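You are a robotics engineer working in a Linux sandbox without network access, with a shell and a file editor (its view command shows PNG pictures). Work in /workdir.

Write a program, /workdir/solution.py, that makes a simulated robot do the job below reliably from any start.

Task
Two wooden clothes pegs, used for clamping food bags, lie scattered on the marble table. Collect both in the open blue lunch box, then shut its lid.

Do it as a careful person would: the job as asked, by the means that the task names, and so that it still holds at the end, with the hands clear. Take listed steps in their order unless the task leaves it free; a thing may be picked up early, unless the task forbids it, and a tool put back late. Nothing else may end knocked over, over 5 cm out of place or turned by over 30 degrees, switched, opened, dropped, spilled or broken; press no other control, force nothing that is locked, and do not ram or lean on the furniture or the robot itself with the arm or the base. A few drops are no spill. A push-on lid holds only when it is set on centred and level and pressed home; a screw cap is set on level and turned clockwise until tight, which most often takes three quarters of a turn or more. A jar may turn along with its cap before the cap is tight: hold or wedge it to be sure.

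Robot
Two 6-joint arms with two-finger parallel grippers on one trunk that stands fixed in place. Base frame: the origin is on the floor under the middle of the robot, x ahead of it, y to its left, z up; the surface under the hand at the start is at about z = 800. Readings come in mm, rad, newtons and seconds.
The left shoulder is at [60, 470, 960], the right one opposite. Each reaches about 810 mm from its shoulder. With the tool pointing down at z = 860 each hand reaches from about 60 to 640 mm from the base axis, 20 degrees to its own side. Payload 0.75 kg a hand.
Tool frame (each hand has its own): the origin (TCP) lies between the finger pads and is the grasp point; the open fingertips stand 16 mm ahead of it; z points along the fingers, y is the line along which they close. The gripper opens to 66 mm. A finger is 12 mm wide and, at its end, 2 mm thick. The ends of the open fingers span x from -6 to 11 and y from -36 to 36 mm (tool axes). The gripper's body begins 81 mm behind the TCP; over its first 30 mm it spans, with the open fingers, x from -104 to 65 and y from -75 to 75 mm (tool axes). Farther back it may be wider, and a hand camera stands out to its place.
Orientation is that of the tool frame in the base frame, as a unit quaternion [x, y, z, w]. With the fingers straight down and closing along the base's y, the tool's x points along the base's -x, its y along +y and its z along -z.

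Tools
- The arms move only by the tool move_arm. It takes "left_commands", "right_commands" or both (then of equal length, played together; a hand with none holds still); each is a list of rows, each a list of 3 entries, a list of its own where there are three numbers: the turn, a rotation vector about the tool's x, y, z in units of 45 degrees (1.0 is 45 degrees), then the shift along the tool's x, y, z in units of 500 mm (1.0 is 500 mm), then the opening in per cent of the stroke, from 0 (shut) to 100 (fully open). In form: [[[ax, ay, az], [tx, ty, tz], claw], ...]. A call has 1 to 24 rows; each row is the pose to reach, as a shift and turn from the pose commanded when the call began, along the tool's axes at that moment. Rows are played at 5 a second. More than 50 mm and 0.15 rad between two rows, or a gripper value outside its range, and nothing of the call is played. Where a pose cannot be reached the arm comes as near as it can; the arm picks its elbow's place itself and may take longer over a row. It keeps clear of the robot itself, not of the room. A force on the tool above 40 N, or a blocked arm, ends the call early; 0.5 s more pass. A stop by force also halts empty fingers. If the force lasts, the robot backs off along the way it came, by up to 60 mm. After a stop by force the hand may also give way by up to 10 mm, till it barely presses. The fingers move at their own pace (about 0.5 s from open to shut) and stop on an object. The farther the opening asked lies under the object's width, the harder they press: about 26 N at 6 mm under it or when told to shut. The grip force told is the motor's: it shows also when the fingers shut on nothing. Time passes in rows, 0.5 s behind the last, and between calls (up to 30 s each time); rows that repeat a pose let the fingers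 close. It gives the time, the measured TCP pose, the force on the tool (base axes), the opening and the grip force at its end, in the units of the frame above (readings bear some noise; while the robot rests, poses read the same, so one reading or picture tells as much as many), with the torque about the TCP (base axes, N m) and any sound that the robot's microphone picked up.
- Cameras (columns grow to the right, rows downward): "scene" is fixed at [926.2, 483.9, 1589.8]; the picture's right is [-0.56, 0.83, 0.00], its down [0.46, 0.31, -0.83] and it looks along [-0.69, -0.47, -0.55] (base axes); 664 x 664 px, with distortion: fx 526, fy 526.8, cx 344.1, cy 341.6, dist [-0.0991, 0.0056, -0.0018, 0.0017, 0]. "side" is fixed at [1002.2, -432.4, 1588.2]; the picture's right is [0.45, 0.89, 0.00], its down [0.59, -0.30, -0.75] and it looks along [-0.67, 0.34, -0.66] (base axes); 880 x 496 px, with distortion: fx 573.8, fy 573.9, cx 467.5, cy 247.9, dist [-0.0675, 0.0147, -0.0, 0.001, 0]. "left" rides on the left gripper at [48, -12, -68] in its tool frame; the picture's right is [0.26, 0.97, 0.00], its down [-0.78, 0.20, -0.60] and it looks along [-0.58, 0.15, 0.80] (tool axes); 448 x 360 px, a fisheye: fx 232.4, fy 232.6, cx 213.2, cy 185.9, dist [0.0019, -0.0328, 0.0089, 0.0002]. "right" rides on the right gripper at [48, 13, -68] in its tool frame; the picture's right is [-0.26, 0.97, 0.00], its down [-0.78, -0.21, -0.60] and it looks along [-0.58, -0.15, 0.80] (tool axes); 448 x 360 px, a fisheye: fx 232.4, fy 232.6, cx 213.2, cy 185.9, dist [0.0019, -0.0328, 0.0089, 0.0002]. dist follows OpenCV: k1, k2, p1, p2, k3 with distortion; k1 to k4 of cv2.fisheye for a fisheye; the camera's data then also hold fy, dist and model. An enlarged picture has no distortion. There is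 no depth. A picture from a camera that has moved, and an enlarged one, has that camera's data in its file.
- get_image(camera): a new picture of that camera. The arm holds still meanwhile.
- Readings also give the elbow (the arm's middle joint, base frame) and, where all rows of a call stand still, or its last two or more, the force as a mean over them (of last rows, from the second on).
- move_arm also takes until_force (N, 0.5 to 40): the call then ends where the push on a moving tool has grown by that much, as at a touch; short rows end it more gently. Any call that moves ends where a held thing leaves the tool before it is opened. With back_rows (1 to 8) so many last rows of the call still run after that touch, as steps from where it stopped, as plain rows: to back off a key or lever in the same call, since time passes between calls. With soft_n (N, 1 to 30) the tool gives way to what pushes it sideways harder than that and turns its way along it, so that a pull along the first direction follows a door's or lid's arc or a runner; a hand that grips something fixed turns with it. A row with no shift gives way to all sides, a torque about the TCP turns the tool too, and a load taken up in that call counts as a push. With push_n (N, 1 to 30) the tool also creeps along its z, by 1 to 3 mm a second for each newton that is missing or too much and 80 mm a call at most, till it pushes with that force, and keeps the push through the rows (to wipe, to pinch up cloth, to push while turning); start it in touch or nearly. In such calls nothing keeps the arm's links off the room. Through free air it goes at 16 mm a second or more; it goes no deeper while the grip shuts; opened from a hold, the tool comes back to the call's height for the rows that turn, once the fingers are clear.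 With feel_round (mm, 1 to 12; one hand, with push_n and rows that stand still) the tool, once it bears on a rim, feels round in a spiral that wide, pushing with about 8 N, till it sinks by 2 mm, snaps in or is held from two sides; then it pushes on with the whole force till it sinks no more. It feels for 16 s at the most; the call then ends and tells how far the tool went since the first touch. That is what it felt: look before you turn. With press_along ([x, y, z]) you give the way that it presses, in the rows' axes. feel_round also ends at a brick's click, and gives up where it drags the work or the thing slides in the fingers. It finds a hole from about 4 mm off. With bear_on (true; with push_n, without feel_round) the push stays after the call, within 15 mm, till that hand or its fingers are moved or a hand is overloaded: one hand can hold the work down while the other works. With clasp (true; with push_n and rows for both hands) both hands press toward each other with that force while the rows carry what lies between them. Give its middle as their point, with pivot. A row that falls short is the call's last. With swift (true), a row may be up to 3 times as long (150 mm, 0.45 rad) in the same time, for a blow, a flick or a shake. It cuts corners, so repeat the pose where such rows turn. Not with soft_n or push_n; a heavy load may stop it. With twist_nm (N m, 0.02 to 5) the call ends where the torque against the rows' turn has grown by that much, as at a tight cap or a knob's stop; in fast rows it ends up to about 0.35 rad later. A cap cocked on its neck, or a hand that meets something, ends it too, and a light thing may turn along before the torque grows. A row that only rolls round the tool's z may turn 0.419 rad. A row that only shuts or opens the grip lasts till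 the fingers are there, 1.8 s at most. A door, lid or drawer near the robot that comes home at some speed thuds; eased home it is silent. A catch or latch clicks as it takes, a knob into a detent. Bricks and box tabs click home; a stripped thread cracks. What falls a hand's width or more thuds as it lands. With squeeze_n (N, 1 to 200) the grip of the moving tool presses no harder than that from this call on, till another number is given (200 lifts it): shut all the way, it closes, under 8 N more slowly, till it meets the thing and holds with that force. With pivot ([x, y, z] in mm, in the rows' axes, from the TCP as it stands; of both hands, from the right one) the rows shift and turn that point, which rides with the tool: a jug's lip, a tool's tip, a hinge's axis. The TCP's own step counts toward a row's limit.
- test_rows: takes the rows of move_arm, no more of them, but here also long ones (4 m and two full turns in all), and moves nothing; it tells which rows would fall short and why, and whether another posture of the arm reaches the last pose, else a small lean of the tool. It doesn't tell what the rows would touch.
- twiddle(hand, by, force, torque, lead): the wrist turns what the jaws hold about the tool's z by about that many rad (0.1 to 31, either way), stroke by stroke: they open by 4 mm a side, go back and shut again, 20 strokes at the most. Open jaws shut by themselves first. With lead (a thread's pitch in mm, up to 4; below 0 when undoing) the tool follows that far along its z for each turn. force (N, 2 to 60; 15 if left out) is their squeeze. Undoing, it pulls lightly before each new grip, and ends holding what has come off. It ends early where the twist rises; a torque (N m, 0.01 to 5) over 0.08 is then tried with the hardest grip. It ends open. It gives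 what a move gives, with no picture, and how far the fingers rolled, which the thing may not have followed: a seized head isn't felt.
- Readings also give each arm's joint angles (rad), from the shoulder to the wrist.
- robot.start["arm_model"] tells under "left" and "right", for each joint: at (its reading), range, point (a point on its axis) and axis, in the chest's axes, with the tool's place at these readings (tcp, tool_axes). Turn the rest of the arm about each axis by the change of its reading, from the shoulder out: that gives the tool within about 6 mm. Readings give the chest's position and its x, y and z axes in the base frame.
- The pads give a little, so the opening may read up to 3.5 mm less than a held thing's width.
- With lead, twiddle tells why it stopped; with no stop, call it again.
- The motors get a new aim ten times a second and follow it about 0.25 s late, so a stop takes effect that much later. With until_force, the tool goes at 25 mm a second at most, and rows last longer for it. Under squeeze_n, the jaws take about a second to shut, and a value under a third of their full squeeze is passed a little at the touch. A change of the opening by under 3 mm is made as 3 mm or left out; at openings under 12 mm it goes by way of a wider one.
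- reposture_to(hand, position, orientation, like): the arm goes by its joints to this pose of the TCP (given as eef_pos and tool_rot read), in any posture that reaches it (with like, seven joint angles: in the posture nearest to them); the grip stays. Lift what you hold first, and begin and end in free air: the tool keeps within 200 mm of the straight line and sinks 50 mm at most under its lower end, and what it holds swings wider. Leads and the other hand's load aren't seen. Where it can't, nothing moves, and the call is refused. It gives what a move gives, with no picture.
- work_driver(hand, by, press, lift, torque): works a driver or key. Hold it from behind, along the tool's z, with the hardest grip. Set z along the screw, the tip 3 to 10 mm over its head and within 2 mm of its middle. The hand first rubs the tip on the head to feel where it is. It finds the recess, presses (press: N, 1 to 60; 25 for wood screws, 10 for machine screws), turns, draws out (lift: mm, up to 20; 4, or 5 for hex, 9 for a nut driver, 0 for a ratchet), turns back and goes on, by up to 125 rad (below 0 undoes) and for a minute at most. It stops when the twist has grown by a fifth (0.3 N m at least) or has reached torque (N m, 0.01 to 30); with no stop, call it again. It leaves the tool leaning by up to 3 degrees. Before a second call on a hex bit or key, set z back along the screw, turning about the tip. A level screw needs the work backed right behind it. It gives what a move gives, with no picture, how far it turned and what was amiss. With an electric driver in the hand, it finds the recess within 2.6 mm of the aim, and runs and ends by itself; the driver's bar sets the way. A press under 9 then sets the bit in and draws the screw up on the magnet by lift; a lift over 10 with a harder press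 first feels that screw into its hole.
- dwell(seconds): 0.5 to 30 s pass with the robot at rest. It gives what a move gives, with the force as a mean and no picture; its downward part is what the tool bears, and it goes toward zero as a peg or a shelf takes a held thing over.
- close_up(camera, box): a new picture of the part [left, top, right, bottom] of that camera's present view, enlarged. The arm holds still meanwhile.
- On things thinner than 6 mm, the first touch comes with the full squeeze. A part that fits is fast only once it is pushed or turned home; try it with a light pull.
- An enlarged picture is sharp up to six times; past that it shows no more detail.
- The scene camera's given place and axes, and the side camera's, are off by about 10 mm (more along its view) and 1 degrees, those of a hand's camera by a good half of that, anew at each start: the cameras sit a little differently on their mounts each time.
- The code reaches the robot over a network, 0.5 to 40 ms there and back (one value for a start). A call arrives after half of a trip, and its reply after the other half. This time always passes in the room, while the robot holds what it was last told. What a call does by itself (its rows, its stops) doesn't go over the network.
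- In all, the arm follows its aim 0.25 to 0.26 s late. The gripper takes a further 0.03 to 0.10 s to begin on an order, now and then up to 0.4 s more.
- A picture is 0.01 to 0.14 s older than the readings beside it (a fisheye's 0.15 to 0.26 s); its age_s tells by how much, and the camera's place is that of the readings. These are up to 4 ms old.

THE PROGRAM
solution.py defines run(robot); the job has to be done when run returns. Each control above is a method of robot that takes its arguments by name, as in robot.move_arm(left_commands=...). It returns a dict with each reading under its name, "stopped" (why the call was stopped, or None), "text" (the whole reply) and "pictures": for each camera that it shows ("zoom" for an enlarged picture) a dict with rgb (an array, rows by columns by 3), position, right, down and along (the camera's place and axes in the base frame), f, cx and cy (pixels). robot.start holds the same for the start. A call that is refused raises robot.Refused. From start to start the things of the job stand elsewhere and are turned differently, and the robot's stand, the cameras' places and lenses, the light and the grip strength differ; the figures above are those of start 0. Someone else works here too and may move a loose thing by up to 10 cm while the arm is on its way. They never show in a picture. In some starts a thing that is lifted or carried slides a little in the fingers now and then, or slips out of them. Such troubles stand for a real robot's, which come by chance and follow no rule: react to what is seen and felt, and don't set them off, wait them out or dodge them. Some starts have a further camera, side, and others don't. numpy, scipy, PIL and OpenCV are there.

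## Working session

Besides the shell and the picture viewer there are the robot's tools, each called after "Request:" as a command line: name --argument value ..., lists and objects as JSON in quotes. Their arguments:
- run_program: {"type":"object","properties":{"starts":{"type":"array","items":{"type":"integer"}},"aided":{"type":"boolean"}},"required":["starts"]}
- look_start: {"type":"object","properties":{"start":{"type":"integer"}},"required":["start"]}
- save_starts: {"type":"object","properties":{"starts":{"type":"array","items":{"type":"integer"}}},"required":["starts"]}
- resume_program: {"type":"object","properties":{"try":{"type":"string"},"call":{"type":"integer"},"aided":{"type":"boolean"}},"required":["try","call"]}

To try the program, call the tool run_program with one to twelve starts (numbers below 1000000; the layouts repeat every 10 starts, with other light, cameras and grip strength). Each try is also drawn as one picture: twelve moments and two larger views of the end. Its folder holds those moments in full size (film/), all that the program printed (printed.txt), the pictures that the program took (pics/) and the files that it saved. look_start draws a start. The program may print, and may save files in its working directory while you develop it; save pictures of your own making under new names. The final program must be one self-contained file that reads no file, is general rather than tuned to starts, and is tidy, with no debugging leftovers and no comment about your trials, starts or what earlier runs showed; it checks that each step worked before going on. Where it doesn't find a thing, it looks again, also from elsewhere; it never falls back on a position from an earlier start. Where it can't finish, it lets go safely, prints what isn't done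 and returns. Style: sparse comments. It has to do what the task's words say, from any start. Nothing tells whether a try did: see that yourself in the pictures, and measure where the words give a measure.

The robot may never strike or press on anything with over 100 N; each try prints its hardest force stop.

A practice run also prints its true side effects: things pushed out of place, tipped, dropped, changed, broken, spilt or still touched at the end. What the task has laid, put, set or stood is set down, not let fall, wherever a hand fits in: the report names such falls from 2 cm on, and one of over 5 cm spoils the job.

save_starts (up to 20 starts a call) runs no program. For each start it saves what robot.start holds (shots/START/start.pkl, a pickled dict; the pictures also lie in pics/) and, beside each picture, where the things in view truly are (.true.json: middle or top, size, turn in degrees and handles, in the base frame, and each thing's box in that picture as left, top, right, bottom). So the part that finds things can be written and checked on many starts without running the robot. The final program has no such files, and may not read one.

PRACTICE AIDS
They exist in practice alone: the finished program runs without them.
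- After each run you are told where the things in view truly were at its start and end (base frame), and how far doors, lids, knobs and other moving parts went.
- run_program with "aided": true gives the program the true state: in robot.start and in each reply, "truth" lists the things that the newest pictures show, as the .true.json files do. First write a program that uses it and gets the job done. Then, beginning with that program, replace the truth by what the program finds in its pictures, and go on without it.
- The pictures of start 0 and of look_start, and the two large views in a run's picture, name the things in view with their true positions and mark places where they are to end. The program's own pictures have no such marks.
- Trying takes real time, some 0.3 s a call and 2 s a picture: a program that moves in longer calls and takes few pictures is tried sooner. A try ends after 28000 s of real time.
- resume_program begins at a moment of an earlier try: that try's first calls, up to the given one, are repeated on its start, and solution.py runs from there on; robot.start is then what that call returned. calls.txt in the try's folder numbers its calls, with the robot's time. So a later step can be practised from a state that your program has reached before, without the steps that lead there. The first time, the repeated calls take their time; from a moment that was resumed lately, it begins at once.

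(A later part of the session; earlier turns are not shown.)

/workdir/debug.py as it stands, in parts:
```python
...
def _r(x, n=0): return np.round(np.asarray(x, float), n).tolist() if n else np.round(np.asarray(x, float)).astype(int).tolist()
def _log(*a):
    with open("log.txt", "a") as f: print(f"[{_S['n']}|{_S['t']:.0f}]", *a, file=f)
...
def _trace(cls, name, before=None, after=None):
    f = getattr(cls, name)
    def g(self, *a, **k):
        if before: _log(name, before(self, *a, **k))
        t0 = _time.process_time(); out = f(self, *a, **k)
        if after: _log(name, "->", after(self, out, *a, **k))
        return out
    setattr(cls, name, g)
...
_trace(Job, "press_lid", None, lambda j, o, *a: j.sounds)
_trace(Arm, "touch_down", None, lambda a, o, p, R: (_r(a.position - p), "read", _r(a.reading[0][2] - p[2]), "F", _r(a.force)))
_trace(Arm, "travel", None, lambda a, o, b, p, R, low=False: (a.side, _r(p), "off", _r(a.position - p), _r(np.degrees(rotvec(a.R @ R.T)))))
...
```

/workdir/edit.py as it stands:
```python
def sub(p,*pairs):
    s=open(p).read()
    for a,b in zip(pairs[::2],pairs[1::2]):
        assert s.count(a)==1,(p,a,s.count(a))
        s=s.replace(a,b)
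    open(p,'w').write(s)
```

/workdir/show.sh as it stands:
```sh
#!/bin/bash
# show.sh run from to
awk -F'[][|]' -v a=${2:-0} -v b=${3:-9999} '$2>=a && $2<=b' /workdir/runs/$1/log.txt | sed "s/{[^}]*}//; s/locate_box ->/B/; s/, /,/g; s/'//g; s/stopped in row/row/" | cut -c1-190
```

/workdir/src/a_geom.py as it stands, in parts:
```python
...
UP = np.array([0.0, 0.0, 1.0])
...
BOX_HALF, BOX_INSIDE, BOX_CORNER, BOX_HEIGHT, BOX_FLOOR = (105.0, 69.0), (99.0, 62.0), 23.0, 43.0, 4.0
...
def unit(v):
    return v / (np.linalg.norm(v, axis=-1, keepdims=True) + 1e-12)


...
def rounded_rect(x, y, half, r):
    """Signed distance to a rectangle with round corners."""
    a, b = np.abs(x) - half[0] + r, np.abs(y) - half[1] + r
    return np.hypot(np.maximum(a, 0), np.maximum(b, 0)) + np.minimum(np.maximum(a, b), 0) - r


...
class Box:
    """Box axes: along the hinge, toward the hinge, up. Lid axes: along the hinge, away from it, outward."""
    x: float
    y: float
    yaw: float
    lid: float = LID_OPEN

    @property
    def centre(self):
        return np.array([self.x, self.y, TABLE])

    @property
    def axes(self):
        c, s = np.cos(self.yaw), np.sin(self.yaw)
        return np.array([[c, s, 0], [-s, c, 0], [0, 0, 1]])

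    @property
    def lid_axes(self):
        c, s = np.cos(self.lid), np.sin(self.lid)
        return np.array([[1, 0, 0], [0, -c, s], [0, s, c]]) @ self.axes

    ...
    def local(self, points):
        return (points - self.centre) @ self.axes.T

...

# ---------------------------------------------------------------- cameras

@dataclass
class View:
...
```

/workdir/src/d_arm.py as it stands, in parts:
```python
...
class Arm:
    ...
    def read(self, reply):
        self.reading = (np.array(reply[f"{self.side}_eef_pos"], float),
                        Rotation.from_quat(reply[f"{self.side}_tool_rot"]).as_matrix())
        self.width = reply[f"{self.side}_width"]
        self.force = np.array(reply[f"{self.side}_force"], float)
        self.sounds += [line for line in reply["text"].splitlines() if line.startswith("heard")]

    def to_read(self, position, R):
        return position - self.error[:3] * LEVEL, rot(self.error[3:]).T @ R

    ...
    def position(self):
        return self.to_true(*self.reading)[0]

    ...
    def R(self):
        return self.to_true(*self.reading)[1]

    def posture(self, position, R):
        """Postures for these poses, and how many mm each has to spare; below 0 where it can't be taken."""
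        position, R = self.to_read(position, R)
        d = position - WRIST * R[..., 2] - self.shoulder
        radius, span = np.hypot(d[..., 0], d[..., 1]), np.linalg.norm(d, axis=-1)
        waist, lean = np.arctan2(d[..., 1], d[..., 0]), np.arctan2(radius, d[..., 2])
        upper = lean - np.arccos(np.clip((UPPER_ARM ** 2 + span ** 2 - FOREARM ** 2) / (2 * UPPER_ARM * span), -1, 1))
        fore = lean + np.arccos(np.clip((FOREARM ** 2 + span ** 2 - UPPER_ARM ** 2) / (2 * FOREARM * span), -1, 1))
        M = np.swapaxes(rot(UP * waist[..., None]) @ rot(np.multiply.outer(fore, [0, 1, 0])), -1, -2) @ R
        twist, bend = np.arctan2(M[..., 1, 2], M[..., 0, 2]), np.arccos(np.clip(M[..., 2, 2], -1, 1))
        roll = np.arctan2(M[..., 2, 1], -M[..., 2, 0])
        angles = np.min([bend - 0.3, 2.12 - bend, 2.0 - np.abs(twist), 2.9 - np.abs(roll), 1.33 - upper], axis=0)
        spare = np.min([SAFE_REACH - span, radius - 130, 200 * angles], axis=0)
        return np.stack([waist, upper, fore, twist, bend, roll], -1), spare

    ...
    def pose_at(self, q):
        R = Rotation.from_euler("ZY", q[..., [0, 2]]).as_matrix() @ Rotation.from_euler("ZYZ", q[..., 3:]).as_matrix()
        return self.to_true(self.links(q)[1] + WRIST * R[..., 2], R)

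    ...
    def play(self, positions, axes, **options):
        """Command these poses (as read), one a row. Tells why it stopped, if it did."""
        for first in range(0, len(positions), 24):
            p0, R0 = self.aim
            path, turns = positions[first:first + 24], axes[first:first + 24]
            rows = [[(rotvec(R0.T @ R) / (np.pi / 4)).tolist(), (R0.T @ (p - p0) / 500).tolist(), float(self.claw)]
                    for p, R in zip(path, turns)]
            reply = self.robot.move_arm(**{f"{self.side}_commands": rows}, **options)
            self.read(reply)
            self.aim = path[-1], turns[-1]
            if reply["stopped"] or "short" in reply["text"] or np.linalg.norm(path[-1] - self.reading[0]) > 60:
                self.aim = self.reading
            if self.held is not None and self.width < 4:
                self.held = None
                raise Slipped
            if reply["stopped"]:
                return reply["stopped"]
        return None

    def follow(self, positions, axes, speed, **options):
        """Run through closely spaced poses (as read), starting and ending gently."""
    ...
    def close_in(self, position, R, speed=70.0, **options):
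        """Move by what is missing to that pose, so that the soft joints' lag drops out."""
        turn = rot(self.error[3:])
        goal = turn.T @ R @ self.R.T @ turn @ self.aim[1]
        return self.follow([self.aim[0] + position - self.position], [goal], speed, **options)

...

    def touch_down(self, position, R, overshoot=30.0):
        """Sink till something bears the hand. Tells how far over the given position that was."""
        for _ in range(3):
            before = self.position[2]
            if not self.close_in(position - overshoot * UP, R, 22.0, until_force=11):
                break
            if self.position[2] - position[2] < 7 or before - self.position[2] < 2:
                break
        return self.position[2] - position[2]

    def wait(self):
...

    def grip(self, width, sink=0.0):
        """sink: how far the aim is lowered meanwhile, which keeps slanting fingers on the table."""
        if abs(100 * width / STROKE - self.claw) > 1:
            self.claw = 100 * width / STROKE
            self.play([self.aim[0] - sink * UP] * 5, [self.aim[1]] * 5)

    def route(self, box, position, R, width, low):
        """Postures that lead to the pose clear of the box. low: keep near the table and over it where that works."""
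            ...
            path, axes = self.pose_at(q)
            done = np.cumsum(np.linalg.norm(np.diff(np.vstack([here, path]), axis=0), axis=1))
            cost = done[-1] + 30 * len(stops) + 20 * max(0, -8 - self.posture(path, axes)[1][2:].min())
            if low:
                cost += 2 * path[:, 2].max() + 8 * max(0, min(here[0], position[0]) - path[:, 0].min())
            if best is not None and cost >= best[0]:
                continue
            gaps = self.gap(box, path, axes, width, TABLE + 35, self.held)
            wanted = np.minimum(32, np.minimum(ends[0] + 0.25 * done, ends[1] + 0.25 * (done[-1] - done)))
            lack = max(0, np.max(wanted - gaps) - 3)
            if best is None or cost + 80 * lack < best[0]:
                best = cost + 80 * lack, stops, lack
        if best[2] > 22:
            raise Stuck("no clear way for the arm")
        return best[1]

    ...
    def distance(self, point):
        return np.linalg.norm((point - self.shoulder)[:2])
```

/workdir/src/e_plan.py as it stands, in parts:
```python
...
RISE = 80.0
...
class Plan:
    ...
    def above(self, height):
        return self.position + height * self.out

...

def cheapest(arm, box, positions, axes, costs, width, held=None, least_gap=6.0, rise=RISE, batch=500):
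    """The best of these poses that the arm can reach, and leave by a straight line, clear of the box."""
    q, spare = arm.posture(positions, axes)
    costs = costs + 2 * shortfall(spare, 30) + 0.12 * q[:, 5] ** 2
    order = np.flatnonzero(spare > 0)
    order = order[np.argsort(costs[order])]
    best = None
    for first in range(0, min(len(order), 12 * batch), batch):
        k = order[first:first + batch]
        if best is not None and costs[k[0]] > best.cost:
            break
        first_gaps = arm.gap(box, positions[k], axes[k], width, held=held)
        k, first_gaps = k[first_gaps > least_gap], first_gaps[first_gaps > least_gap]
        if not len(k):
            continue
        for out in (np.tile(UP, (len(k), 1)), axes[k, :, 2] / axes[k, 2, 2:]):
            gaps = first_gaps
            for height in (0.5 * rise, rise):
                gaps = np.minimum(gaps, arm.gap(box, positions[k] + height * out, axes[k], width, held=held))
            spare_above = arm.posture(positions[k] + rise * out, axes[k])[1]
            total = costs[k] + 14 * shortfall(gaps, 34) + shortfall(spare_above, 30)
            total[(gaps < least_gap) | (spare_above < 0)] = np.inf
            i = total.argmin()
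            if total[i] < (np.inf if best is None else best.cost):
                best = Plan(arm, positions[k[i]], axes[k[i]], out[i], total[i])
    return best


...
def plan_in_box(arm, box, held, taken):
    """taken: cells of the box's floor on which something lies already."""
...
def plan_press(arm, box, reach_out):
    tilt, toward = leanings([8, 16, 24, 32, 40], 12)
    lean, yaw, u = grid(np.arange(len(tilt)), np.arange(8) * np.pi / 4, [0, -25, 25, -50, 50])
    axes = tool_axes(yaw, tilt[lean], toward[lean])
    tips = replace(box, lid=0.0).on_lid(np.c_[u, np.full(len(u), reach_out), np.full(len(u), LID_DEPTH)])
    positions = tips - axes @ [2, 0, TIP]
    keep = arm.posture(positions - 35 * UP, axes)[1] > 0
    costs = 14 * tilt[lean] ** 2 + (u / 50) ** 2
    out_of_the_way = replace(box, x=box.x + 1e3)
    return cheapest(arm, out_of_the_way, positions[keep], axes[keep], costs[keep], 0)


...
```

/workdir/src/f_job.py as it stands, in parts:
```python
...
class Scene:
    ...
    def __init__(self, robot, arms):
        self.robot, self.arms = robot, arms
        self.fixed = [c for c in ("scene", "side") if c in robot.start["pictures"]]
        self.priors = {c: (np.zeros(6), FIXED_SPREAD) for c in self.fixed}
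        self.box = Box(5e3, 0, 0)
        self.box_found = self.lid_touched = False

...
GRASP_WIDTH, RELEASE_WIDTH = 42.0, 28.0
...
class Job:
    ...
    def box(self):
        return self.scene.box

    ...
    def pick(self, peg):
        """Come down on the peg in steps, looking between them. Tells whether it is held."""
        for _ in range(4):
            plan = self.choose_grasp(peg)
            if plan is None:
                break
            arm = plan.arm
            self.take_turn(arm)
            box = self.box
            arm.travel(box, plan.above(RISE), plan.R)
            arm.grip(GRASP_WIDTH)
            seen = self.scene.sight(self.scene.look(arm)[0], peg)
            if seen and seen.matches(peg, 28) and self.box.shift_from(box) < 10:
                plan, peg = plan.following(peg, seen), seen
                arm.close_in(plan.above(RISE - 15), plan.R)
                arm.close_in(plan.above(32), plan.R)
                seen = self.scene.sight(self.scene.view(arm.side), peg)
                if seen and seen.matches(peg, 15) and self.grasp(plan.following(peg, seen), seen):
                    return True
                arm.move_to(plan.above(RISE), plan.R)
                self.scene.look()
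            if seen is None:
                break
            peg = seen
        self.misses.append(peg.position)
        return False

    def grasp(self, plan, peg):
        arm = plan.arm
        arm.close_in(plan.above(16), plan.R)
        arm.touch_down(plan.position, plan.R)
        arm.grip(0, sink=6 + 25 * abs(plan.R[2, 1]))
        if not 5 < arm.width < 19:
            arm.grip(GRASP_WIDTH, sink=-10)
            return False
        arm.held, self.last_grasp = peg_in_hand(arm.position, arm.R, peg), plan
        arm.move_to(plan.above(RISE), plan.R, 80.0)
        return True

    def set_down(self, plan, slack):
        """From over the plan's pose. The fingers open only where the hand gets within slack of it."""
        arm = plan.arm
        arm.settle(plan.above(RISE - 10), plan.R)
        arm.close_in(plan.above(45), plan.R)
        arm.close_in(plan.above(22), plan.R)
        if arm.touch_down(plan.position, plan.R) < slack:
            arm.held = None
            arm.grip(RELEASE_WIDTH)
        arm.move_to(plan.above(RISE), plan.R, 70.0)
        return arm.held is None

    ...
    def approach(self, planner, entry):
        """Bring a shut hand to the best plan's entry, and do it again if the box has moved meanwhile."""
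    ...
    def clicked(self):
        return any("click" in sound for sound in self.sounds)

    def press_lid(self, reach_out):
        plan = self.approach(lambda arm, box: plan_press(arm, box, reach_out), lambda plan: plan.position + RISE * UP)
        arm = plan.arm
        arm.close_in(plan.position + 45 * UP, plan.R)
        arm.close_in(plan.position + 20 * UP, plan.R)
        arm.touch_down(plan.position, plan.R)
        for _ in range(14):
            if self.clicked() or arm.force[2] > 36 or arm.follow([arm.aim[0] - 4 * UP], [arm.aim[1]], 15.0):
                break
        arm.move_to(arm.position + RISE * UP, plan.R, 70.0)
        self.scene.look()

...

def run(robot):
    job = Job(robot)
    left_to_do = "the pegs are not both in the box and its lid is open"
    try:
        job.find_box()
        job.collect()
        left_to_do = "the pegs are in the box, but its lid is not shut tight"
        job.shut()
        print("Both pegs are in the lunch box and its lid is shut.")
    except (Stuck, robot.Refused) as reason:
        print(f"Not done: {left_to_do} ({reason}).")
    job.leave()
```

```bash
cd /workdir && cat > brief.py <<'EOF'
import sys,re,glob
for r in sorted(glob.glob(f'runs/{sys.argv[1]}*')):
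    out=[]
    for l in open(r+'/log.txt'):
        n=l[1:].split('|')[0]; t=l.split('] ',1)[1].strip()
        if t.startswith('grasp'): m=re.match(r"grasp -> \((\w+), '(\w)\w+', ([\d.]+)",t); out.append(f"G{m[2]}{m[3]}"+('' if m[1]=='True' else f'!!{n}'))
        elif t.startswith('touch_down'): m=re.match(r"touch_down -> \(\[(.*?)\]",t); out.append('t'+m[1].split(', ')[2])
        elif t.startswith('set_down (') : m=re.search(r"c([\d.]+).*\], (-?\d+)\)",t); out.append(f"P(c{m[1]},g{m[2]})")
        elif t.startswith('set_down ->') and 'False' in t[:22]: out.append(f'!!noset{n}')
        elif t.startswith('count_in_box'): out.append('N'+t.split('-> ')[1].replace(' ',''))
        elif t.startswith('sight'):
            if 'None' in t: out.append(f'!sight{n}')
        elif t.startswith('choose'): m=re.search(r'c([\d.]+) ',t); out.append('| c'+(m[1] if m else 'None'))
        elif t.startswith('find_peg'):
            m=re.search(r'k([\d.]+)',t)
            if not m or float(m[1])<0.9: out.append('find'+(m[1] if m else 'None'))
        elif t.startswith('approach'): m=re.search(r'-> (\w).* c([\d.]+)',t); out.append(f'| A{m[1]}{m[2]}')
        elif t.startswith('reply'):
            x=re.sub(r"'stopped in row \d+ \(\w+ hand\): touch'",'',t[6:]).strip('[], ')
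            if x: out.append('click' if x=="'heard: click'" else f'<{n}:{x[:150]}>')
        elif t.startswith('locate_box'):
            q=float(re.search(r'q([\d.]+)',t)[1])
            if q<0.92: out.append(f'q{q}@{n}')
    print(r.split('start')[1],' '.join(out))
EOF
python brief.py 010
```

```text
20 | c2.0 t1 Gr11.2 P(c1.6,g24) t-3 N(1,844) | c3.6 | c7.4 t0 Gr11.2 P(c4.1,g26) t-19 N(2,1684) | Ar0.2 | Ar0.0 t3 click
21 | c2.1 t1 Gr11.0 P(c1.8,g23) t2 N(1,992) | c11.9 t-1 Gl11.0 P(c10.9,g12) t6 N(2,1816) | Al0.4 | Ar0.0 click t0
22 | c3.2 t-1 Gr11.2 P(c1.9,g25) t-6 N(1,1028) | c5.0 t-1 Gl11.2 P(c4.9,g20) t-4 N(2,2240) | Ar3.0 | Ar0.2 click t-3
23 | c3.5 t1 Gr11.0 P(c2.6,g21) t-3 N(1,964) | c3.9 t0 Gl11.0 P(c3.8,g24) t-7 N(2,1944) | Ar0.4 | Al0.0 t4 click
24 | c2.1 t-1 Gl11.0 P(c2.1,g23) t-3 N(1,1096) | c10.0 t0 Gr11.0 P(c9.1,g19) t-13 N(2,1864) | Ar0.5 | Al0.0 click t0
25 | c3.5 !sight21 | c10.4 t13 Gl41.8!!43 | c12.6 t0 Gl11.3 P(c2.0,g26) t-11 N(1,992) | c21.6 t-4 Gl11.5 P(c5.9,g21) t-10 N(2,1896) | Al0.4 | Al0.2 click t-3
26 | c2.2 t-1 <23:'stops so far: 1, the hardest at 46 N', 'stopped in row 3 (right hand): the force on the tool passed its limit at 46 N (the readings are from after th> <24:'stops so far: 1, the hardest at 46 N'> Gr11.0 <25:'stops so far: 1, the hardest at 46 N'> P(c2.4,g23) <30:'stops so far: 1, the hardest at 46 N'> <31:'stops so far: 1, the hardest at 46 N'> <32:'stops so far: 1, the hardest at 46 N'> <33:'stops so far: 1, the hardest at 46 N'> t-2 <34:'stops so far: 1, the hardest at 46 N'> <35:'stops so far: 1, the hardest at 46 N'> <36:'stops so far: 1, the hardest at 46 N'> N(1,952) | c10.7 <45:'stops so far: 1, the hardest at 46 N'> <46:'stops so far: 1, the hardest at 46 N'> <47:'stops so far: 1, the hardest at 46 N'> <52:'stops so far: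 1, the hardest at 46 N'> <53:'stops so far: 1, the hardest at 46 N'> <54:'stops so far: 1, the hardest at 46 N'> <59:'stops so far: 1, the hardest at 46 N'> <60:'stops so far: 1, the hardest at 46 N'> <63:'stops so far: 1, the hardest at 46 N'> <64:'stops so far: 1, the hardest at 46 N'> t2 <65:'stops so far: 1, the hardest at 46 N'> <66:'stops so far: 1, the hardest at 46 N'> Gl11.0 <67:'stops so far: 1, the hardest at 46 N'> <68:'stops so far: 1, the hardest at 46 N'> <69:'stops so far: 1, the hardest at 46 N'> P(c9.9,g16) <74:'stops so far: 1, the hardest at 46 N'> <75:'stops so far: 1, the hardest at 46 N'> <76:'stops so far: 1, the hardest at 46 N'> <77:'stops so far: 1, the hardest at 46 N'> <78:'stops so far: 1, the hardest at 46 N'> t-8 <79:'stops so far: 1, the hardest at 46 N'> <80:'stops so far: 1, the hardest at 46 N'> <81:'stops so far: 1, the hardest at 46 N'> <82:'stops so far: 1, the hardest at 46 N'> N(2,1980) <87:'stops so far: 1, the hardest at 46 N'> <88:'stops so far: 1, the hardest at 46 N'> <89:'stops so far: 1, the hardest at 46 N'> | Al1.3 <94:'stops so far: 1, the hardest at 46 N'> <95:'stops so far: 1, the hardest at 46 N'> <96:'stops so far: 1, the hardest at 46 N'> <97:'stops so far: 1, the hardest at 46 N'> <100:'stops so far: 1, the hardest at 46 N'> <101:'stops so far: 1, the hardest at 46 N'> <102:'stops so far: 1, the hardest at 46 N'> <103:'stops so far: 1, the hardest at 46 N'> | Ar0.0 <108:'stops so far: 1, the hardest at 46 N'> <109:'stops so far: 1, the hardest at 46 N'> <110:'heard: click', 'stops so far: 1, the hardest at 46 N'> t-1 <111:'stops so far: 1, the hardest at 46 N'> <114:'stops so far: 1, the hardest at 46 N'>
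27 | c11.7 t-1 Gl10.9 P(c10.7,g8) t-4 N(1,920) | c6.2 t1 Gr10.9 P(c2.0,g26) t-11 N(2,2208) | Ar0.5 | Ar0.3 click t2
28 | c2.4 | c2.2 t0 Gr11.0 P(c2.0,g25) t-3 N(1,1000) | c7.2 t-2 Gl11.0 P(c6.8,g14) t1 N(2,2180) | Al0.5 | Ar0.5 click t-2
29 | c4.3 | c4.2 t0 Gl11.0 P(c4.1,g24) t-1 N(1,1092) | c5.7 t4 Gr11.0 P(c4.2,g24) t-7 N(2,2164) | Ar12.8 | Ar0.8 click t0
```

```bash
cd /workdir && sed -i "s/\"left joints\", \"right joints\"))/\"left joints\", \"right joints\", \"stops so far\"))/" debug.py; sed -n '/^\[1[0-9]|/p;/^\[2[0-5]|/p' runs/010_start26/log.txt | cut -c1-520 | grep -v locate; echo; ./show.sh 010_start25 8 95 | grep -v "touch\]"
```

```text
[10|11] find_peg -> [271, -431] 164 L71 k1.00 err[-18, -4, 0] 2
[10|11] choose_grasp -> right [271, -431, 818] c2.2 tilt7 roll2
[11|16] travel -> ('right', [271, -431, 898], 'off', [-1, 2, -1], [0, 1, 0])
[16|18] sight -> [274, -427] 162 L65 k0.83 err[-15, 0, 0] -0
[20|22] sight -> [274, -426] 162 L64 k0.76 err[-15, 1, 0] 0
[22|26]    reply ['stopped in row 7 (right hand): touch']
[22|26] touch_down -> ([2, 0, -1], 'read', -1, 'F', [-5, 0, 6])
[23|27]    reply ['stops so far: 1, the hardest at 46 N', 'stopped in row 3 (right hand): the force on the tool passed its limit at 46 N (the readings are from after the stop); the commanded pose is now the measured one']
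[24|29]    reply ['stops so far: 1, the hardest at 46 N']
[24|29] grasp -> (True, 'right', 11.0, [4, 0, 11], [267, -427, 880], [[468, 72, 805], [282, -430, 879]])
[25|32]    reply ['stops so far: 1, the hardest at 46 N']
[25|32] travel -> ('right', [368, -145, 904], 'off', [-2, -4, -3], [-1, 0, 0])

[11|16] B [438,155,94,104] q0.98  true[432,150,93] 105.0 left[-6,8,17][-2.9,0.9,3.0]
[11|16] find_peg -> [566,277] 89 L72 k1.00 err[5,4,0] 0
[11|16] choose_grasp -> left [567,276,818] c3.5 tilt7 roll3
[12|20] travel -> (left,[567,276,898],off,[-2,-1,4],[0,0,0])
[17|22] B [437,154,94,105] q0.98  true[432,150,93] 105.0 left[0,11,15][-2.5,-0.5,3.0]
[17|22] sight -> [563,276] 90 L72 k1.00 err[2,3,0] 1
[21|27] sight -> None
[24|28] B [438,155,94,105] q0.98  true[432,150,93] 105.0
[28|30] B [437,155,94,105] q0.98  true[432,150,93] 105.0 left[2,12,15][-2.3,-0.3,3.0]
[28|30] find_peg -> [467,-35] 172 L70 k0.97 err[7,4,0] -1
[28|30] choose_grasp -> left [465,-31,821] c10.4 tilt22 roll13
[30|36] travel -> (left,[442,-8,901],off,[0,2,-24],[2,1,0])
[34|37] B [438,156,93,105] q0.98  true[432,150,93] 105.0 left[2,10,13][-3.7,0.1,3.4]
[34|37] sight -> [473,-34] 172 L73 k0.99 err[13,5,0] -1
[38|41] sight -> [472,-35] 172 L72 k1.00 err[12,4,0] -1
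[41|45] touch_down -> ([-2,5,13],read,13,F,[-1,1,0])
[43|48] grasp -> (False,left,41.8,False,False,[[525,237,805],[460,-39,805]])
[46|50] B [438,155,93,105] q0.98  true[432,150,93] 105.0
[46|50] choose_grasp -> left [455,-27,821] c12.6 tilt22 roll19
[47|51] travel -> (left,[443,3,901],off,[-2,-1,-14],[1,1,0])
[51|52] B [438,155,94,105] q0.98  true[432,150,93] 105.0 left[0,11,14][-3.8,0.6,3.3]
[51|52] sight -> [468,-35] 172 L71 k1.00 err[8,4,0] -1
[55|56] sight -> [468,-35] 172 L71 k1.00 err[8,4,0] -1
[57|60] touch_down -> ([0,3,0],read,0,F,[5,-7,1])
[59|64] grasp -> (True,left,11.3,[-13,0,19],[451,-5,867],[[525,237,805],[443,-14,869]])
[61|68] travel -> (left,[440,146,916],off,[0,-4,-10],[0,1,0])
[65|69] B [438,155,94,105] q0.98  true[432,150,93] 105.0 left[2,11,15][-3.7,0.1,3.4]
[65|69] set_down (left [440,146,836] c2.0 tilt8 roll8,[-9,-1,36],26)
[69|76] touch_down -> ([0,0,-11],read,-11,F,[-11,10,-2])
[71|80] set_down -> (True,[([525,237,805],0),([434,130,809],0)])
[72|82] travel -> (left,[351,203,1096],off,[4,-3,-4],[1,1,0])
[76|84] B [439,155,94,104] q0.97  true[432,150,93] 105.0 left[-3,10,16][-3.2,1.6,2.8]
[76|84] count_in_box -> (1,992)
[80|85] B [439,155,94,104] q0.97  true[432,150,93] 105.0 left[-5,9,16][-3.1,1.4,2.8]
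[80|85] find_peg -> [530,242] 91 L72 k1.00 err[5,5,0] 1
[80|85] choose_grasp -> left [533,264,819] c21.6 tilt30 roll3
[81|89] travel -> (left,[533,264,899],off,[-3,-2,5],[0,1,0])
[86|92] B [437,154,94,104] q0.97  true[432,150,93] 105.0 left[3,10,14][-2.4,-1.0,4.4]
[86|92] sight -> [526,236] 91 L71 k1.00 err[1,-1,0] 1
[90|96] sight -> [523,235] 91 L73 k0.99 err[-2,-2,0] 1
[92|100] touch_down -> ([1,-2,-4],read,-4,F,[5,0,2])
[94|103] grasp -> (True,left,11.5,[-12,0,19],[515,240,871],[[518,241,872],[434,130,809]])
```

View /workdir/runs/010_start25/film.png

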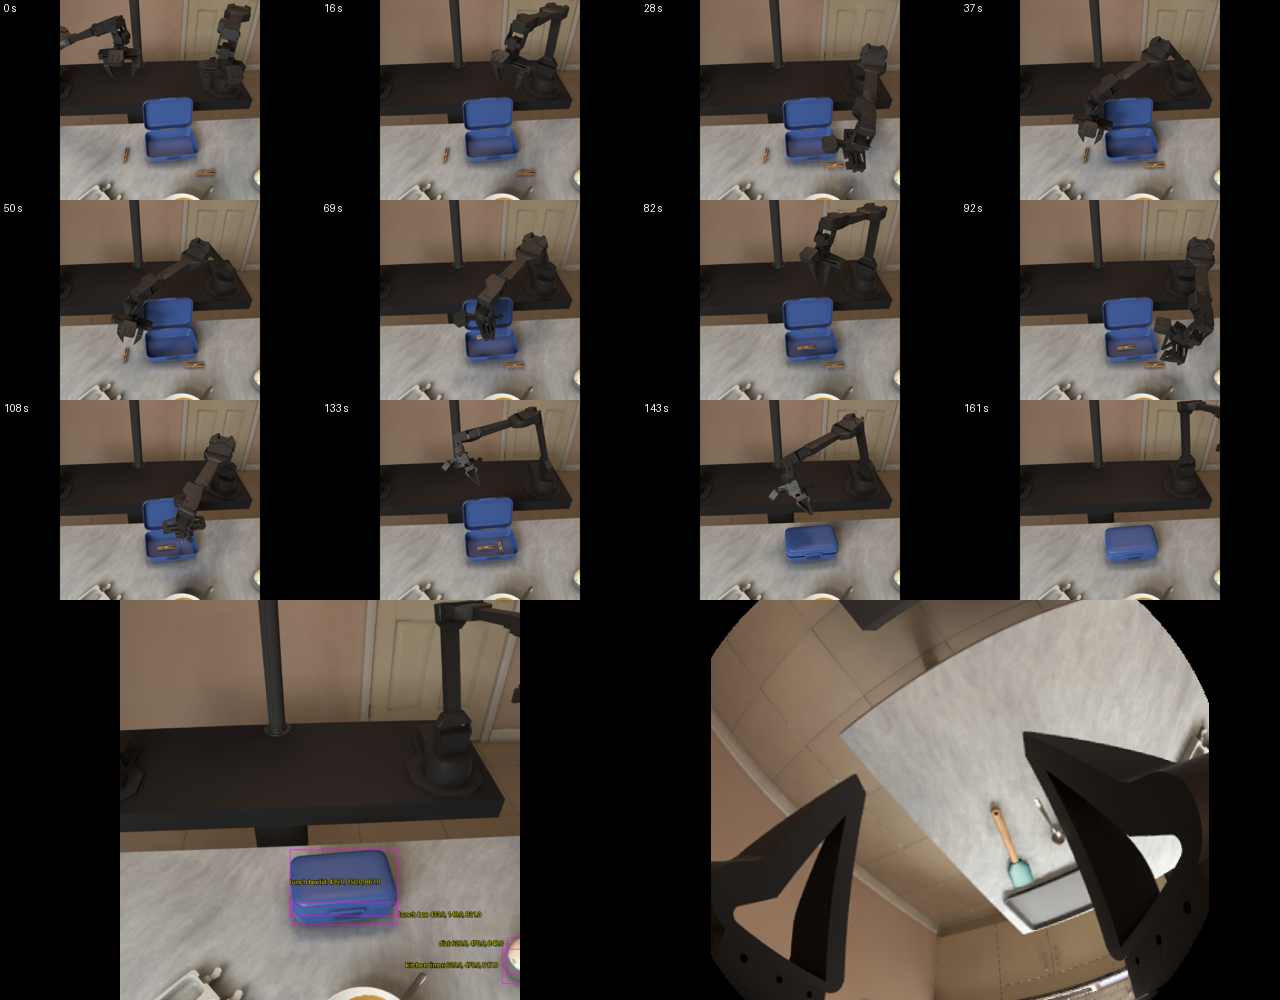

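```bash
cd /workdir && python - <<'EOF'
from edit import sub
sub('src/d_arm.py',
'''            if reply["stopped"] or "short" in reply["text"] or np.linalg.norm(path[-1] - self.reading[0]) > 60:
                self.aim = self.reading
''','''            if reply["stopped"] and "row's line" in reply["text"]:
                line = unit(path[-1] - (path[-2] if len(path) > 1 else p0))
                self.aim = path[-1] + line * (line @ (self.reading[0] - path[-1])), turns[-1]
            elif reply["stopped"] or "short" in reply["text"] or np.linalg.norm(path[-1] - self.reading[0]) > 70:
                self.aim = self.reading
''',
'''    def touch_down(self, position, R, overshoot=30.0):
        """Sink till something bears the hand. Tells how far over the given position that was."""
        for _ in range(3):
            before = self.position[2]
            if not self.close_in(position - overshoot * UP, R, 22.0, until_force=11):
                break
            if self.position[2] - position[2] < 7 or before - self.position[2] < 2:
                break
        return self.position[2] - position[2]
''','''    def touch_down(self, plan):
        """Sink till something bears the hand. Tells how far over the plan's pose that is."""
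        for force in (11, 15, 20):
            self.close_in(plan.above(-12 - 18 * self.give), plan.R, 22.0, until_force=force)
            if self.position[2] - plan.position[2] < 5 + 16 * abs(plan.R[2, 1]):
                break
        return self.position[2] - plan.position[2]

    def bear_down(self, depth):
        return self.follow([self.aim[0] - depth * UP], [self.aim[1]], 20.0)
''',
'''    def grip(self, width, sink=0.0):
        """sink: how far the aim is lowered meanwhile, which keeps slanting fingers on the table."""
''','''    def grip(self, width):
''','''            self.play([self.aim[0] - sink * UP] * 5, [self.aim[1]] * 5)''','''            self.play([self.aim[0]] * 4, [self.aim[1]] * 4)''',
'''    def posture(self, position, R):''','''    @property
    def give(self):
        """About how many mm the hand yields to a newton from below."""
        return (self.distance(self.position) / 480) ** 2

    def posture(self, position, R):''',
'''wanted = np.minimum(32,''','''wanted = np.minimum(42,''','''if best[2] > 22:''','''if best[2] > 30:''')
sub('src/f_job.py',
'''        arm.touch_down(plan.position, plan.R)
        arm.grip(0, sink=6 + 25 * abs(plan.R[2, 1]))
''','''        arm.touch_down(plan)
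        # a little pressure keeps slanting fingers on the table as they close
        arm.bear_down(7 * arm.give + min(16 * abs(plan.R[2, 1]), 12 * arm.give))
        arm.grip(0)
''','''arm.grip(GRASP_WIDTH, sink=-10)''','''arm.grip(GRASP_WIDTH)''',
'''if arm.touch_down(plan.position, plan.R) < slack:''','''if arm.touch_down(plan) < slack:''',
'''        plan = self.approach(lambda arm, box: plan_press(arm, box, reach_out), lambda plan: plan.position + RISE * UP)
        arm = plan.arm
        arm.close_in(plan.position + 45 * UP, plan.R)
        arm.close_in(plan.position + 20 * UP, plan.R)
        arm.touch_down(plan.position, plan.R)
        for _ in range(14):
            if self.clicked() or arm.force[2] > 36 or arm.follow([arm.aim[0] - 4 * UP], [arm.aim[1]], 15.0):
                break
''','''        plan = self.approach(lambda arm, box: plan_press(arm, box, reach_out), lambda plan: plan.above(RISE))
        arm = plan.arm
        arm.close_in(plan.above(45), plan.R)
        arm.close_in(plan.above(20), plan.R)
        arm.touch_down(replace(plan, position=plan.above(6)))
        for _ in range(14):
            if self.clicked() or arm.force[2] > 35 or arm.bear_down(4 * arm.give):
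                break
''')
sub('src/e_plan.py','''    out_of_the_way = replace(box, x=box.x + 1e3)
    return cheapest(arm, out_of_the_way, positions[keep], axes[keep], costs[keep], 0)
''','''    plan = cheapest(arm, NOWHERE, positions[keep], axes[keep], costs[keep], 0, rise=RISE)
    return plan and replace(plan, out=UP)
'''.replace(', rise=RISE',''))
sub('src/a_geom.py','''

# ---------------------------------------------------------------- cameras''','''

NOWHERE = Box(5e3, 0, 0)


# ---------------------------------------------------------------- cameras''')
sub('src/f_job.py','self.box = Box(5e3, 0, 0)','self.box = NOWHERE')
sub('debug.py','''lambda a, o, p, R: (_r(a.position - p), "read", _r(a.reading[0][2] - p[2]), "F", _r(a.force)))''','''lambda a, o, p: (_r(a.position - p.position), "F", _r(a.force)))
_trace(Arm, "bear_down", None, lambda a, o, d: (_r(d), _r(a.position), "F", _r(a.force)))''',
'''def run(robot):
    try:''','''def run(robot):
    _inject(robot)
    try:''')
s=open('debug.py').read()
s+='''def _inject(robot): pass
'''
open('debug.py','w').write(s)
EOF
cat > inj1.py <<'EOF'
def _inject(robot):
    # no side camera; hand-over forced once; one peg dropped on the way
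    robot.start["pictures"].pop("side", None)
    global plan_in_box
    state = {"n": 0}
    deliver = Job.deliver
    def d(self, arm):
        global plan_in_box
        state["n"] += 1
        if state["n"] == 1:
            keep = plan_in_box; plan_in_box = lambda *a: None
            try: return deliver(self, arm)
            finally: plan_in_box = keep
        if state["n"] == 2:
            plan = plan_in_box(arm, self.box, arm.held, self.taken)
            if plan:
                stops = arm.route(self.box, plan.above(RISE), plan.R, 12, True)
                q = np.vstack([np.linspace(a, b, 20)[1:] for a, b in zip(stops, stops[1:])]); P, A = arm.pose_at(q)
                d = np.array([rounded_rect(*self.box.local(p)[:2], BOX_HALF, 23) for p in P]); k = max(2, int(np.argmax(d < 25)))
                arm.follow(*arm.to_read(P[:k], A[:k]), 120.)
                held, arm.held = arm.held, None; arm.grip(22); arm.held = held; _log("INJECTED DROP"); arm.grip(0)
        return deliver(self, arm)
    Job.deliver = d
EOF
./build.sh; cat inj1.py >> solution.py
```

```text
1392 solution.py
```

Request:
run_program --starts '[34,35,37,49]' --aided true

```text
start 34: the program ran to its end; ended at 228 s after 199 calls; force stops 0; side effects: none; picture: runs/011_start34/film.png
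truly, at the start (base frame, mm): clothes peg middle [279.0, 256.0, 805.0], turned 171.0 degrees; lunch box middle [367.0, 106.0, 821.0], turned -146.0 degrees; clothes peg middle [456.0, -158.0, 805.0], turned 114.0 degrees; lunch box lid middle [430.0, 14.0, 910.0], turned to 105.0 degrees (shut 0.0, open 105.0)
truly, at the end (base frame, mm): clothes peg middle [279.0, 256.0, 805.0], turned 171.0 degrees; lunch box middle [367.0, 106.0, 821.0], turned -146.0 degrees; clothes peg middle [369.0, -24.0, 805.0], turned -156.0 degrees; lunch box lid middle [430.0, 14.0, 910.0], turned to 105.0 degrees (shut 0.0, open 105.0); dial middle [570.0, 520.0, 848.0], turned to 0.0 degrees (shut 0.0, open 355.0); kitchen timer middle [570.0, 520.0, 817.0], turned -102.0 degrees; teaspoon middle [580.0, -470.0, 807.0], turned 5.0 degrees; lolly stick middle [564.0, -335.0, 821.0], turned -87.0 degrees
truly, parts that move: lunch box lid turns from 0 (shut) to 105 (open) degrees: 105 at the start, 105 to 105 on the way, 105 at the end; dial turns from 0 (shut) to 355 (open) degrees: 0 at the start, 0 to 0 on the way, 0 at the end; cutlery drawer slides from 0 (shut) to 340 (open) mm: 0 at the start, 0 to 0 on the way, 0 at the end; linen drawer slides from 0 (shut) to 340 (open) mm: 0 at the start, 0 to 0 on the way, 0 at the end
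Not done: the pegs are not both in the box and its lid is open (a peg was not found or could not be picked up).

start 35: the program ran to its end; ended at 321 s after 281 calls; force stops 0; side effects: none; picture: runs/011_start35/film.png
truly, at the start (base frame, mm): clothes peg middle [561.0, 273.0, 805.0], turned -91.0 degrees; lunch box middle [432.0, 150.0, 821.0], turned 93.0 degrees; clothes peg middle [460.0, -39.0, 805.0], turned -8.0 degrees; lunch box lid middle [320.0, 144.0, 910.0], turned to 105.0 degrees (shut 0.0, open 105.0); dial middle [620.0, 470.0, 848.0], turned to 0.0 degrees (shut 0.0, open 355.0); kitchen timer middle [620.0, 470.0, 817.0], turned -102.0 degrees; banana middle [600.0, 630.0, 819.0], turned -78.0 degrees
truly, at the end (base frame, mm): clothes peg middle [470.0, 8.0, 805.0], turned -32.0 degrees; lunch box middle [433.0, 149.0, 822.0], turned 93.0 degrees; clothes peg middle [453.0, 127.0, 809.0], turned -87.0 degrees; lunch box lid middle [321.0, 143.0, 910.0], turned to 105.0 degrees (shut 0.0, open 105.0); dial middle [620.0, 470.0, 848.0], turned to 0.0 degrees (shut 0.0, open 355.0); banana middle [600.0, 630.0, 819.0], turned -78.0 degrees; kitchen timer middle [620.0, 470.0, 817.0], turned -102.0 degrees
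truly, parts that move: lunch box lid turns from 0 (shut) to 105 (open) degrees: 105 at the start, 105 to 105 on the way, 105 at the end; dial turns from 0 (shut) to 355 (open) degrees: 0 at the start, 0 to 0 on the way, 0 at the end; cutlery drawer slides from 0 (shut) to 340 (open) mm: 0 at the start, 0 to 0 on the way, 0 at the end
Not done: the pegs are not both in the box and its lid is open (a peg was not found or could not be picked up).

start 37: the program ran to its end; ended at 229 s after 180 calls; force stops 0; side effects: none; picture: runs/011_start37/film.png
truly, at the start (base frame, mm): clothes peg middle [537.0, 56.0, 805.0], turned 132.0 degrees; lunch box middle [439.0, -128.0, 821.0], turned 109.0 degrees; clothes peg middle [358.0, -337.0, 805.0], turned -176.0 degrees; lunch box lid middle [334.0, -165.0, 910.0], turned to 105.0 degrees (shut 0.0, open 105.0); dial middle [620.0, 420.0, 848.0], turned to 0.0 degrees (shut 0.0, open 355.0)
truly, at the end (base frame, mm): clothes peg middle [442.0, -141.0, 810.0], turned 103.0 degrees; lunch box middle [442.0, -128.0, 821.0], turned 108.0 degrees; clothes peg middle [412.0, -93.0, 809.0], turned 78.0 degrees; lunch box lid middle [445.0, -127.0, 867.0], turned to -0.0 degrees (shut 0.0, open 105.0); banana middle [600.0, 580.0, 819.0], turned -78.0 degrees; lolly stick middle [614.0, -435.0, 821.0], turned -87.0 degrees; dial middle [620.0, 420.0, 848.0], turned to 0.0 degrees (shut 0.0, open 355.0); lolly stick middle [634.0, -435.0, 821.0], turned -92.0 degrees; kitchen timer middle [620.0, 420.0, 817.0], turned -102.0 degrees; teaspoon middle [630.0, -570.0, 807.0], turned 5.0 degrees
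truly, parts that move: lunch box lid turns from 0 (shut) to 105 (open) degrees: 105 at the start, -0 to 105 on the way, -0 at the end; dial turns from 0 (shut) to 355 (open) degrees: 0 at the start, 0 to 0 on the way, 0 at the end; linen drawer slides from 0 (shut) to 340 (open) mm: 0 at the start, 0 to 0 on the way, 0 at the end
Both pegs are in the lunch box and its lid is shut.

start 49: the program ran to its end; ended at 202 s after 161 calls; force stops 0; side effects: none; picture: runs/011_start49/film.png
truly, at the start (base frame, mm): clothes peg middle [380.0, 153.0, 805.0], turned -83.0 degrees; lunch box middle [465.0, -11.0, 821.0], turned -88.0 degrees; clothes peg middle [419.0, -174.0, 805.0], turned -11.0 degrees; lunch box lid middle [577.0, -8.0, 910.0], turned to 105.0 degrees (shut 0.0, open 105.0)
truly, at the end (base frame, mm): clothes peg middle [380.0, 153.0, 805.0], turned -83.0 degrees; lunch box middle [465.0, -11.0, 822.0], turned -88.0 degrees; clothes peg middle [485.0, -32.0, 809.0], turned -83.0 degrees; lunch box lid middle [577.0, -8.0, 910.0], turned to 105.0 degrees (shut 0.0, open 105.0); dial middle [620.0, 570.0, 848.0], turned to 0.0 degrees (shut 0.0, open 355.0)
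truly, parts that move: lunch box lid turns from 0 (shut) to 105 (open) degrees: 105 at the start, 105 to 105 on the way, 105 at the end; dial turns from 0 (shut) to 355 (open) degrees: 0 at the start, 0 to 0 on the way, 0 at the end
Not done: the pegs are not both in the box and its lid is open (a peg was not found or could not be picked up).
```

```bash
cd /workdir && python brief.py 011 | cut -c1-900; ./show.sh 011_start34 0 110 | grep -v "touch\]\|travel\|bear_down" | cut -c1-150
```

```text
34 | c9.9 t0 Gr11.0 P(c8.6,g28) t-4 N(0,8) | c10.7 | cNone | cNone | cNone | c1.8 !sight86 find0.85 | c1.8 !sight99 | c1.8 !sight112 find0.57 | c1.8 | cNone findNone N(0,0)
35 | c3.4 !sight18 | c20.0 t-3 Gl11.0 P(c3.7,g36) t13 !!noset51 P(c3.7,g35) t7 N(0,0) find0.86 | c12.5 t4 Gl11.0 <91:'heard: thud'> N(0,0) | c9.3 t15 Gl41.6!!117 | c10.1 t6 Gl41.5!!134 | c10.3 t19 Gl41.6!!151 | c9.9 t8 Gl41.5!!166 | c9.6 t14 Gl41.6!!186 | c9.5 t5 Gl11.0 P(c2.3,g23) t-6 N(1,1176) | c18.7 !sight225 find0.84 | c18.5 !sight232 find0.83 | c18.4 !sight239 findNone N(1,1232)
37 | c12.6 | c19.5 t2 Gl11.0 P(c10.2,g34) t-6 N(0,0) | c9.8 t5 Gr11.0 <74:'heard: thud'> N(0,0) | c14.4 !sight88 | c14.2 t2 Gr9.2 P(c2.0,g26) t-5 N(1,1052) find0.89 | c9.9 t1 Gr11.0 P(c5.9,g22) t-20 N(2,2084) | Ar0.5 | Ar0.3 click t-6
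49 | c5.0 !sight23 | c15.8 t5 Gr11.2 P(c32.6,g36) t-5 N(0,0) | c2.3 t2 Gr11.2 <81:'heard: thud'> N(0,0) | c4.0 t1 Gr11.2 P(c2.8,g25) t5 N(1,1288) findNone N(1,1248)
[0|0] B [364,119,216,104] q0.97  true[367,106,-146] 105.0 right[-1,1,6][5.1,0.9,-0.4] left[-4,8,15][4.1,-2.0,-0.4]
[6|10] B [352,123,215,106] q0.99  true[367,106,-146] 105.0 left[-6,11,15][4.7,-1.3,-0.6]
[9|12] B [352,123,215,106] q0.99  true[367,106,-146] 105.0 left[-6,11,15][4.7,-1.3,-0.7]
[9|12] find_peg -> [450,-143] 115 L72 k1.00 err[-6,15,0] 1
[9|12] choose_grasp -> right [451,-145,817] c9.9 tilt0 roll0
[15|22] B [353,123,215,106] q0.96  true[367,106,-146] 105.0 right[-7,18,5][5.0,2.3,0.1]
[21|30] B [352,123,215,105] q0.98  true[367,106,-146] 105.0 right[-7,18,5][5.0,2.3,0.1]
[21|30] sight -> [445,-133] 115 L71 k0.99 err[-11,25,0] 1
[25|34] sight -> [448,-136] 116 L71 k0.99 err[-8,22,0] 2
[27|37] touch_down -> ([-1,2,0],F,[-10,-8,0])
[30|42] grasp -> (True,right,11.0,[-1,0,11],[446,-137,870],[[279,256,805],[454,-159,870]])
[35|47] B [351,123,215,105] q0.99  true[367,106,-146] 105.0 right[-3,20,2][2.4,0.0,-1.6]
[35|47] set_down (right [354,-104,818] c8.6 tilt24 roll24,[127,188,18],28)
[39|54] touch_down -> ([0,5,-4],F,[-3,-3,0])
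[41|57] set_down -> (True,[([279,256,805],0),([365,-107,805],0)])
[46|62] B [353,122,215,105] q0.97  true[367,106,-146] 105.0 right[-5,22,4][4.6,1.9,-0.5]
[46|62] count_in_box -> (0,8)
[49|64] B [353,123,215,105] q0.96  true[367,106,-146] 105.0 right[-6,21,5][4.7,2.1,-0.4]
[49|64] find_peg -> [357,-93] 17 L72 k1.00 err[-8,14,0] -1
[49|64] choose_grasp -> right [351,-98,818] c10.7 tilt22 roll4
[55|73] B [353,124,215,105] q0.99  true[367,106,-146] 105.0 right[-9,17,3][3.0,2.8,1.0]
[55|73] sight -> [360,-92] 20 L73 k1.00 err[-5,15,0] 2
[59|77] sight -> [361,-9] 24 L76 k0.95 err[-8,15,0] 0
[61|78] B [352,123,215,106] q0.98  true[367,106,-146] 105.0
[61|78] choose_grasp -> None
[64|80] B [353,123,215,105] q0.99  true[367,106,-146] 105.0 right[-9,16,2][3.0,3.2,1.1]
[64|80] find_peg -> [359,-10] 23 L72 k1.00 err[-10,14,0] -1
[64|80] choose_grasp -> None
[67|81] B [352,123,215,105] q0.99  true[367,106,-146] 105.0 right[-9,16,2][3.0,3.6,1.1]
[67|81] find_peg -> [359,-10] 23 L72 k1.00 err[-10,14,0] -1
[67|81] choose_grasp -> None
[70|83] B [353,123,215,105] q0.99  true[367,106,-146] 105.0 right[-10,15,2][3.1,3.9,1.1]
[73|92] B [352,123,215,106] q0.98  true[367,106,-146] 105.0
[77|96] B [352,123,215,105] q0.98  true[367,106,-146] 105.0 left[-7,10,16][4.0,-1.8,-1.3]
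[77|96] find_peg -> [260,271] 171 L69 k0.97 err[-19,15,0] -0
[77|96] choose_grasp -> left [260,271,818] c1.8 tilt7 roll1
[82|102] B [352,123,215,106] q0.98  true[367,106,-146] 105.0 left[-7,10,16][4.0,-1.8,-1.3]
[82|102] sight -> [271,265] 172 L73 k0.99 err[-8,9,0] 1
[86|106] sight -> None
[88|107] B [352,123,215,105] q0.98  true[367,106,-146] 105.0
[91|108] B [352,123,215,106] q0.98  true[367,106,-146] 105.0 left[-7,10,16][4.0,-1.8,-1.3]
[91|108] find_peg -> [271,265] 172 L79 k0.85 err[-8,9,0] 1
[91|108] choose_grasp -> left [271,265,818] c1.8 tilt7 roll1
[95|111] B [352,123,215,105] q0.98  true[367,106,-146] 105.0 left[-7,10,16][4.0,-1.8,-1.3]
[95|111] sight -> [270,265] 172 L77 k0.91 err[-9,9,0] 1
[99|114] sight -> None
[101|116] B [352,123,215,105] q0.98  true[367,106,-146] 105.0
[104|117] B [352,123,215,106] q0.98  true[367,106,-146] 105.0 left[-7,10,16][4.0,-1.8,-1.3]
[104|117] find_peg -> [271,265] 172 L76 k0.94 err[-8,9,0] 1
[104|117] choose_grasp -> left [271,265,818] c1.8 tilt7 roll1
[108|120] B [352,123,215,105] q0.98  true[367,106,-146] 105.0 left[-7,10,16][4.0,-1.8,-1.3]
[108|120] sight -> [270,265] 172 L76 k0.95 err[-9,9,0] 1
```

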